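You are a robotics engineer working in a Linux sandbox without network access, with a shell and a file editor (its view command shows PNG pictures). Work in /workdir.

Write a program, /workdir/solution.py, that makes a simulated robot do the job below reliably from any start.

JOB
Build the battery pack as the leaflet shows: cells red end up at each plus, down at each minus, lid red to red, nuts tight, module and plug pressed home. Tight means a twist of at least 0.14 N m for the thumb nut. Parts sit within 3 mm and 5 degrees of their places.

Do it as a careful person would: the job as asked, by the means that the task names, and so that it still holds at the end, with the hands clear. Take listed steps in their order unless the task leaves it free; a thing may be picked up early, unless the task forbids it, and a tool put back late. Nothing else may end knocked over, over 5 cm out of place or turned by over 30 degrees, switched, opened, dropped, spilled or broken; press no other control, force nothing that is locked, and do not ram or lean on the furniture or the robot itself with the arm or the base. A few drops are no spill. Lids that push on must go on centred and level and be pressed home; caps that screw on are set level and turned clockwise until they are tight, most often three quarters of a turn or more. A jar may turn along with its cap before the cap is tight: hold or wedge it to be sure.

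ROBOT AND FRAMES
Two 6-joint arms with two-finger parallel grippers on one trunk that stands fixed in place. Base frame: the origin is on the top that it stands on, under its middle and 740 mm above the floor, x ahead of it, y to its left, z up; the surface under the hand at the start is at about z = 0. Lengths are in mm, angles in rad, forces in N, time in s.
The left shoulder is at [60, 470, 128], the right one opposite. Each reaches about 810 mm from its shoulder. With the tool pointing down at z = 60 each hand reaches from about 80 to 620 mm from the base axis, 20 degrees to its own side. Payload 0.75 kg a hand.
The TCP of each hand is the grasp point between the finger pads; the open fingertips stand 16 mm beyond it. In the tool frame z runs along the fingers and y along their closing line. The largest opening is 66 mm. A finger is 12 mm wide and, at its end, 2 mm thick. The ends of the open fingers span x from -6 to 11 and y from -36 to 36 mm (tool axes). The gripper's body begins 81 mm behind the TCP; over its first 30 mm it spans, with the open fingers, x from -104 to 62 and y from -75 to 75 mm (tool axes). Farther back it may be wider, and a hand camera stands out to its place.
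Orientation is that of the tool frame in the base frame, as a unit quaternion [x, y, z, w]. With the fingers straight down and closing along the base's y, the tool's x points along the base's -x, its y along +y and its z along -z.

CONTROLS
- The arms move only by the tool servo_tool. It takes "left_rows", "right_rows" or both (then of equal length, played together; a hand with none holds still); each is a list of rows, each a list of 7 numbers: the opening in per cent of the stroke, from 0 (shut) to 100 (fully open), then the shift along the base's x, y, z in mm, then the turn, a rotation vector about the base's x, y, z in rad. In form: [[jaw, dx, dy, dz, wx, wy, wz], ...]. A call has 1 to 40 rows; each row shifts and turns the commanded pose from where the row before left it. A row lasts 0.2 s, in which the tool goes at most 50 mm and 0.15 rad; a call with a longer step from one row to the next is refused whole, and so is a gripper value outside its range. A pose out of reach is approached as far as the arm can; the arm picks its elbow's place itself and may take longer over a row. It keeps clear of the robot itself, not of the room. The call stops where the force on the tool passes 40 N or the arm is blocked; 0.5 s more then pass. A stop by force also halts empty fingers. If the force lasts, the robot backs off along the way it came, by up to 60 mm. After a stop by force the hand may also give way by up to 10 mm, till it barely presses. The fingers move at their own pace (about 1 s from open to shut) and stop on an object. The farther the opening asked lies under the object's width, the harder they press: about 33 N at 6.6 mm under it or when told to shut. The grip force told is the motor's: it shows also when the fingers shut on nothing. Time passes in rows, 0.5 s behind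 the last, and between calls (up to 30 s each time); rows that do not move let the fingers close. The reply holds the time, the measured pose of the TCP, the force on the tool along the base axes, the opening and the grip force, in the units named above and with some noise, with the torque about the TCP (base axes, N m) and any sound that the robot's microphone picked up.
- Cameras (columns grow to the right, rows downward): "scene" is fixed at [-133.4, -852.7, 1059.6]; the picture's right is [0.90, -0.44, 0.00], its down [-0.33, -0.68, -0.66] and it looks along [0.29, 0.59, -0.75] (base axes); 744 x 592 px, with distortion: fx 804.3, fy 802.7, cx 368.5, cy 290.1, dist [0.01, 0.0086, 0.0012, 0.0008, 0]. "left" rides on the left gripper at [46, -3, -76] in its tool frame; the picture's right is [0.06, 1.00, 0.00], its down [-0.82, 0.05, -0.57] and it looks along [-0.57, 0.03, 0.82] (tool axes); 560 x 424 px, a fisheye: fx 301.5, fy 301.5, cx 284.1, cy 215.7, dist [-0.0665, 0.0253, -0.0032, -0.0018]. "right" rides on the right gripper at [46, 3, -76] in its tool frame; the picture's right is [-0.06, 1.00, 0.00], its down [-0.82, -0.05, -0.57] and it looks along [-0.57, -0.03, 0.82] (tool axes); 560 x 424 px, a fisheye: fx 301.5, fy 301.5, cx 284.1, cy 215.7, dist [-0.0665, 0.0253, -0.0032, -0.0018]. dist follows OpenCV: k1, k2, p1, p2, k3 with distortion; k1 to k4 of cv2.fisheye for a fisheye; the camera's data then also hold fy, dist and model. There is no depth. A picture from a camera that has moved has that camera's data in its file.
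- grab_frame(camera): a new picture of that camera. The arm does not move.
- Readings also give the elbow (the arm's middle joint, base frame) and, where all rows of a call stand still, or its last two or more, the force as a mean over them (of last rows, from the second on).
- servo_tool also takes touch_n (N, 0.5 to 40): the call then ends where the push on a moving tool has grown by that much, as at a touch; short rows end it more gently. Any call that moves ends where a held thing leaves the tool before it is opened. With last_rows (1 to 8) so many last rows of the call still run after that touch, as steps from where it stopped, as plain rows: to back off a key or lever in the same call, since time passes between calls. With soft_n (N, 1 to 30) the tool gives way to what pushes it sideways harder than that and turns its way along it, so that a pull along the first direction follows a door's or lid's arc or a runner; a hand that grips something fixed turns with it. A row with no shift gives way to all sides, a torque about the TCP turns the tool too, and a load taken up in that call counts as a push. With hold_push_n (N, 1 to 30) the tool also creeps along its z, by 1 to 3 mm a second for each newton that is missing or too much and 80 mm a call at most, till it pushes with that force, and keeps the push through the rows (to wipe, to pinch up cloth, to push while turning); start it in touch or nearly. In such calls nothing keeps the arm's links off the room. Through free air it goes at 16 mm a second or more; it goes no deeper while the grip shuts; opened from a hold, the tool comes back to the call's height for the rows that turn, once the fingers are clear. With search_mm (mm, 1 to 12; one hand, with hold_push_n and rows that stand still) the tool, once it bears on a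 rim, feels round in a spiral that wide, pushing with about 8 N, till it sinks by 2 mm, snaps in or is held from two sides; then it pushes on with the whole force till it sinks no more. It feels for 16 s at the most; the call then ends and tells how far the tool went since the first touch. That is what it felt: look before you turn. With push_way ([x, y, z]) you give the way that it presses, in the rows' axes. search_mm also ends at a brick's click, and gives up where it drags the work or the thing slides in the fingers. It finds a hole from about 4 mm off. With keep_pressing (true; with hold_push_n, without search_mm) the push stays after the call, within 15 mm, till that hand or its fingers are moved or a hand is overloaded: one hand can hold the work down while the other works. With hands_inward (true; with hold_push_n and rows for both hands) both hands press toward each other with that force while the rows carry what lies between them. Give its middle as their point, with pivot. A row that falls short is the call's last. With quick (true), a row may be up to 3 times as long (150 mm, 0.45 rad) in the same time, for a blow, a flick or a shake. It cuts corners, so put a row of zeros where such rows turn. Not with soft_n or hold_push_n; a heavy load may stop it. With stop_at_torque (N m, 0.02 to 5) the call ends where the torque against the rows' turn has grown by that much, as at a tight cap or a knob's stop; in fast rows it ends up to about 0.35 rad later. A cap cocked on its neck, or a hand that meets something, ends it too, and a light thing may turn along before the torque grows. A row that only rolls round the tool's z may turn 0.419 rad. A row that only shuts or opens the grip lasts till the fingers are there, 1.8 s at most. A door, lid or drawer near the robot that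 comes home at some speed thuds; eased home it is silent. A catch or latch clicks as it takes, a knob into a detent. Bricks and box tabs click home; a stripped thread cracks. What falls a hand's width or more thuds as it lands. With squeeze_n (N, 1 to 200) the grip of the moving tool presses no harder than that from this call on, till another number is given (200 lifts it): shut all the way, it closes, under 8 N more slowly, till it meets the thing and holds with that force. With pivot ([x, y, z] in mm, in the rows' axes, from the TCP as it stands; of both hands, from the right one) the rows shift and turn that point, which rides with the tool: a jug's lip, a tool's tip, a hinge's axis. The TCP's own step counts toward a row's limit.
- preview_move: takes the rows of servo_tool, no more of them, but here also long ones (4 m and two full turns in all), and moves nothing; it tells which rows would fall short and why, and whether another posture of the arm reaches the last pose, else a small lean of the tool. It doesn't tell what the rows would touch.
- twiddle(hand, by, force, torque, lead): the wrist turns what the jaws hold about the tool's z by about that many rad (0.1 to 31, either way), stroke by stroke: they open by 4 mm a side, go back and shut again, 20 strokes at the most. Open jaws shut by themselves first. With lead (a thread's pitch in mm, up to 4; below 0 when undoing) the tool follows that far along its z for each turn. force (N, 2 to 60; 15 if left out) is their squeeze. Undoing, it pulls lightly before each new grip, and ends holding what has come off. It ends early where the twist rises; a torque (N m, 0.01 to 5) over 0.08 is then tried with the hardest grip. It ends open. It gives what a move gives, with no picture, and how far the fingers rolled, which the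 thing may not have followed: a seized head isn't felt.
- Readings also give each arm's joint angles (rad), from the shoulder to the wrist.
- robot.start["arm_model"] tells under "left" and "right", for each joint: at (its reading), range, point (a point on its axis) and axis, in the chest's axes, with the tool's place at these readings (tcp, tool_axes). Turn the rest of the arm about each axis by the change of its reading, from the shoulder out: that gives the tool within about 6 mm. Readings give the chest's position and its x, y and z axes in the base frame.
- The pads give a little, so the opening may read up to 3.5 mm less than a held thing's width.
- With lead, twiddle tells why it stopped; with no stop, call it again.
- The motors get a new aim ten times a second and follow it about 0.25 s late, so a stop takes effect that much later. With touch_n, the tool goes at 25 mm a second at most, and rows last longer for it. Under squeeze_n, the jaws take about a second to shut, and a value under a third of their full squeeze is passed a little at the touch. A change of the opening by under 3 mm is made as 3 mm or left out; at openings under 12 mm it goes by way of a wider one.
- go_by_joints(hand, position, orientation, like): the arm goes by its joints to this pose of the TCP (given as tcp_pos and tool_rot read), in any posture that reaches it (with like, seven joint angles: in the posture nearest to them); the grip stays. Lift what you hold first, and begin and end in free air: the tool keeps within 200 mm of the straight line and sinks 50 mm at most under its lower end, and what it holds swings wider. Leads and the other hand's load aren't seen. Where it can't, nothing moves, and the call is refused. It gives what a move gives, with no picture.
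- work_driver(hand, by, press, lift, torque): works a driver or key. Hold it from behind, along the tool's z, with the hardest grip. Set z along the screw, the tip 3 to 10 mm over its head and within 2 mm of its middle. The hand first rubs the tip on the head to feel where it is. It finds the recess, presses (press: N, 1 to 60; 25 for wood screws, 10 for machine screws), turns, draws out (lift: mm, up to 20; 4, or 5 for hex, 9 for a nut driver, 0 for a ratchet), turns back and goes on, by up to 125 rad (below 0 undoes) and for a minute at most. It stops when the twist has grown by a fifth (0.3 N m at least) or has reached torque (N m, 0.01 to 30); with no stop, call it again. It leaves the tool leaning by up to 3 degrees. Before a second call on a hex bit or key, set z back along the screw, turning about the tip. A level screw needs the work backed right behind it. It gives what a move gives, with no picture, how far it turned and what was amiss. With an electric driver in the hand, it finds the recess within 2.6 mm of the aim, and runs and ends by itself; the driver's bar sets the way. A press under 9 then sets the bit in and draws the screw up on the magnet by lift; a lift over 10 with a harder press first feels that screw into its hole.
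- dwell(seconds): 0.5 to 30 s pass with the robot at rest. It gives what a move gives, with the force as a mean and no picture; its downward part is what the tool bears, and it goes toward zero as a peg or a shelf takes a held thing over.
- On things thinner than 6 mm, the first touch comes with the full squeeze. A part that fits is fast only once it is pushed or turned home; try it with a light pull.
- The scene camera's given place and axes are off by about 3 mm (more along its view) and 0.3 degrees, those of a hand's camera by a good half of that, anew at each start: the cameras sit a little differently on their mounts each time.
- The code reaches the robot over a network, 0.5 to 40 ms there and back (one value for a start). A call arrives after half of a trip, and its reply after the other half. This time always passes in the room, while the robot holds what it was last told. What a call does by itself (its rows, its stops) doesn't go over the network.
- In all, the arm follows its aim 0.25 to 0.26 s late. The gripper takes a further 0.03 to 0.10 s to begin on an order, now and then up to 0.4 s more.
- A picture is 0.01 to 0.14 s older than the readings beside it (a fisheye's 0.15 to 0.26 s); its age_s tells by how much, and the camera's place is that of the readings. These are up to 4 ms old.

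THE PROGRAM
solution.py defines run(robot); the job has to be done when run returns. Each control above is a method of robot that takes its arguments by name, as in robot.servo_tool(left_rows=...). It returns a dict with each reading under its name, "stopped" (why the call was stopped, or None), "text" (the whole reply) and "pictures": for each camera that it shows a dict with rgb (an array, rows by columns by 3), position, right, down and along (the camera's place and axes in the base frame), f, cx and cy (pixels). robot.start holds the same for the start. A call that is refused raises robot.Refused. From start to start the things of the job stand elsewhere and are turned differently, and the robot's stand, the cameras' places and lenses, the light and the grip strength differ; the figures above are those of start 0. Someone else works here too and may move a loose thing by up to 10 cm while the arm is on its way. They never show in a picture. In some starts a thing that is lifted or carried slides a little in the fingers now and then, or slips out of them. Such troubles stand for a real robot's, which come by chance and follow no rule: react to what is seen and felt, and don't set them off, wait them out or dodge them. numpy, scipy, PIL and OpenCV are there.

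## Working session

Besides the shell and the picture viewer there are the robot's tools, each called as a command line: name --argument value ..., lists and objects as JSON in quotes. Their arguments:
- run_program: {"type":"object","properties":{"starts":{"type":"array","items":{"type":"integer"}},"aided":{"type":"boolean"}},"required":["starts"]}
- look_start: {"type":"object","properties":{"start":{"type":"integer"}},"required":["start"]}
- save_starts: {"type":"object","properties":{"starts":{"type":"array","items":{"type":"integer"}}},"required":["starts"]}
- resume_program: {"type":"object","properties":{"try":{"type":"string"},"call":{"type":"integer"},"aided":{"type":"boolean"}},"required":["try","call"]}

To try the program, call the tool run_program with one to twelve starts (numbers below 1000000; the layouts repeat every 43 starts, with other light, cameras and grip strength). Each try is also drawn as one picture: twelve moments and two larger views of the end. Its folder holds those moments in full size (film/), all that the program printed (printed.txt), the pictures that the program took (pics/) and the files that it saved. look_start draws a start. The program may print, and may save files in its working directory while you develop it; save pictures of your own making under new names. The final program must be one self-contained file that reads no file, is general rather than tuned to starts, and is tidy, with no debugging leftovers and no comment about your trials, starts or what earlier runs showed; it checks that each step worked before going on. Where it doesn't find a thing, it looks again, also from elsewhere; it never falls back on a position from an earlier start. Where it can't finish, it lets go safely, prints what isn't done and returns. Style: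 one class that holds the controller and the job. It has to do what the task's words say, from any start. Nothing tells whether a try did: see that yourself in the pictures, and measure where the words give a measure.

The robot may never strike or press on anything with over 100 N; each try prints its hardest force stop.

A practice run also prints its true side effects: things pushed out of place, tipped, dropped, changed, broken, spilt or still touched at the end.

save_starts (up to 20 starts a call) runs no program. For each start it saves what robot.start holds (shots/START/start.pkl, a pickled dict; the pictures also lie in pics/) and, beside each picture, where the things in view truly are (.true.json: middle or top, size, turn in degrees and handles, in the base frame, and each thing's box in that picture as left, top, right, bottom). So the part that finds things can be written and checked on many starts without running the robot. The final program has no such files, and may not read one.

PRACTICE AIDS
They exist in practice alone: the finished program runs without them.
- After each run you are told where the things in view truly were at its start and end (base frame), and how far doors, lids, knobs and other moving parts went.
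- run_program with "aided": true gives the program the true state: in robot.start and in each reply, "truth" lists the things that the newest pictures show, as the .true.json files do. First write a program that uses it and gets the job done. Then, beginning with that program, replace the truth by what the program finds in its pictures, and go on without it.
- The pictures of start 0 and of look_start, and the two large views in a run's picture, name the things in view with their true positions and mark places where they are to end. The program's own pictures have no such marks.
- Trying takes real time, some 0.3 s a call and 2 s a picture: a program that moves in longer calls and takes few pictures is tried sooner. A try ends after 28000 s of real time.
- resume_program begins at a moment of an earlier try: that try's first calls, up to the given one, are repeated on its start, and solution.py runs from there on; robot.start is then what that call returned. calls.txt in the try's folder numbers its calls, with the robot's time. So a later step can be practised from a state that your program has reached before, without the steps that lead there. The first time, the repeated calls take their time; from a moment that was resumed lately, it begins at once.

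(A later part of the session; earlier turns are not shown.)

View /tmp/chk279.png

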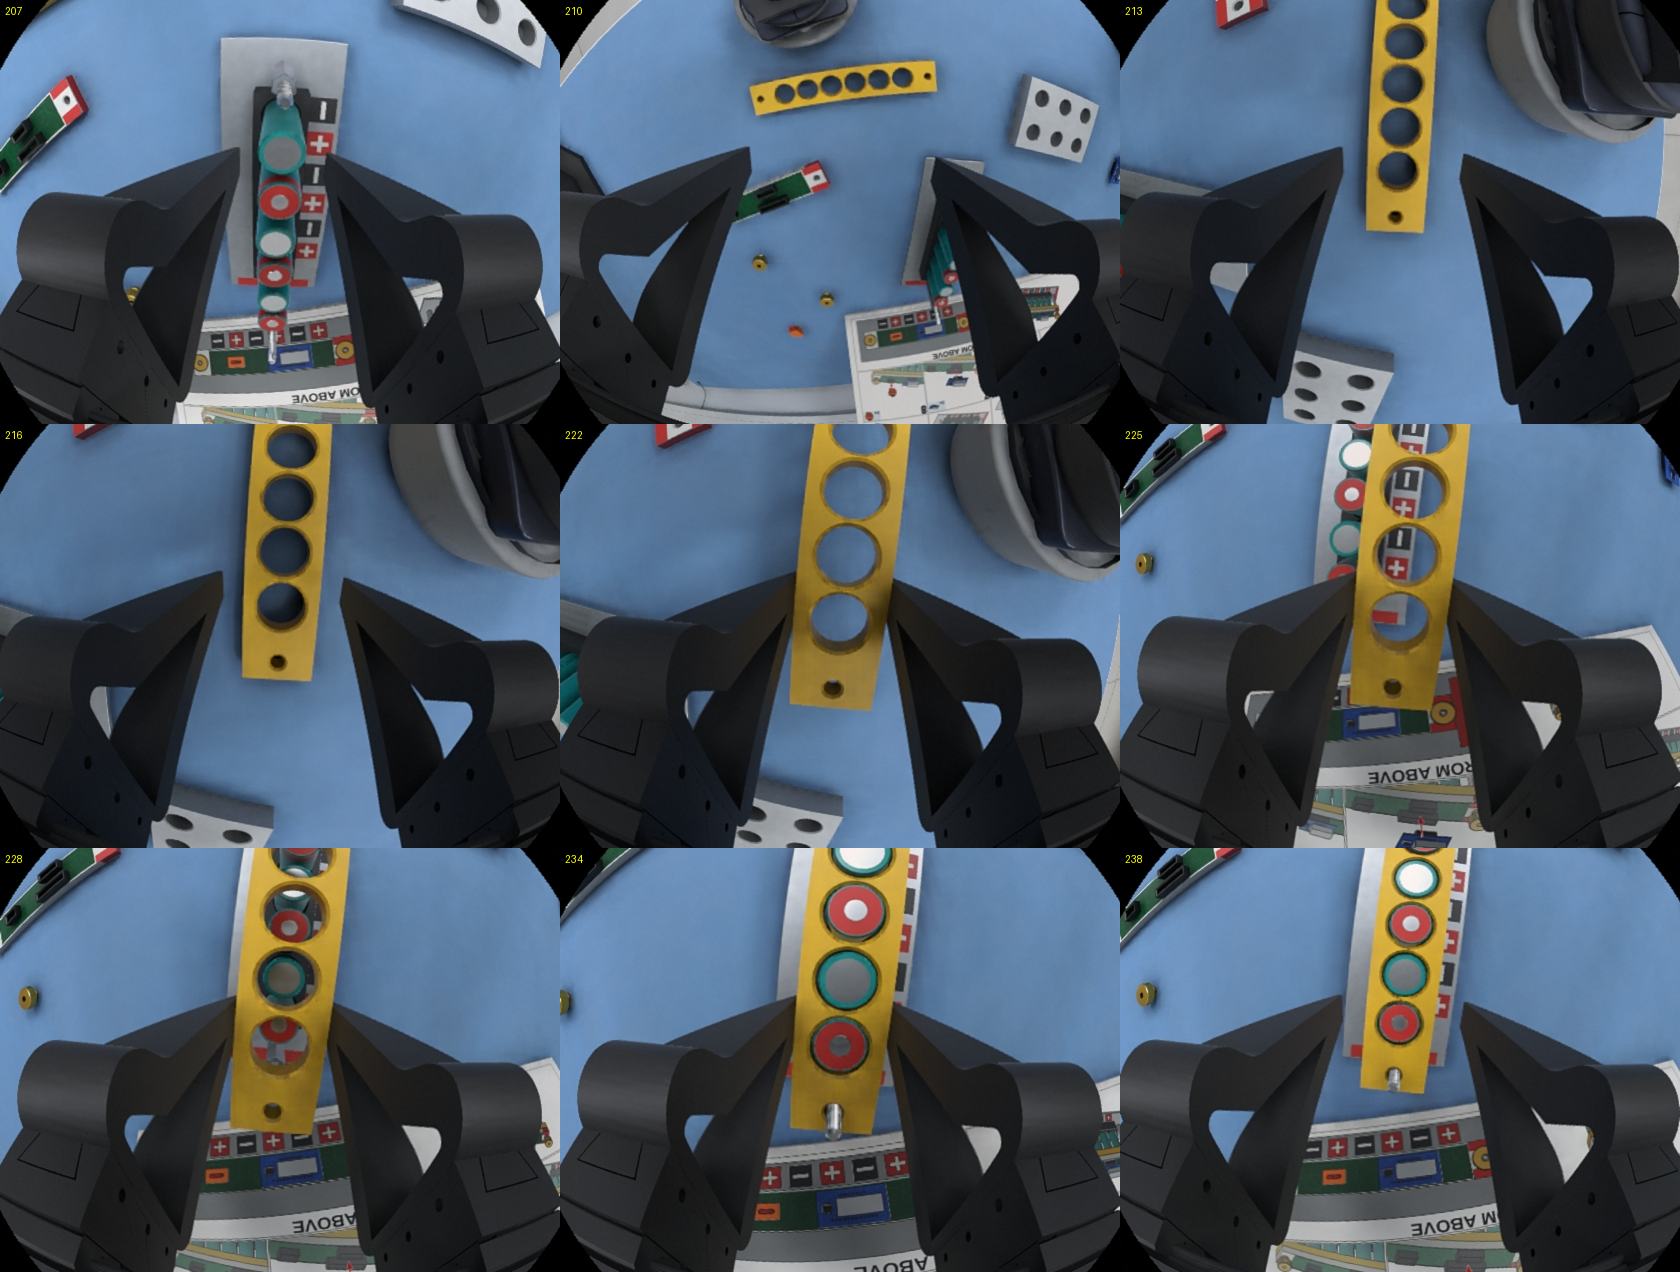

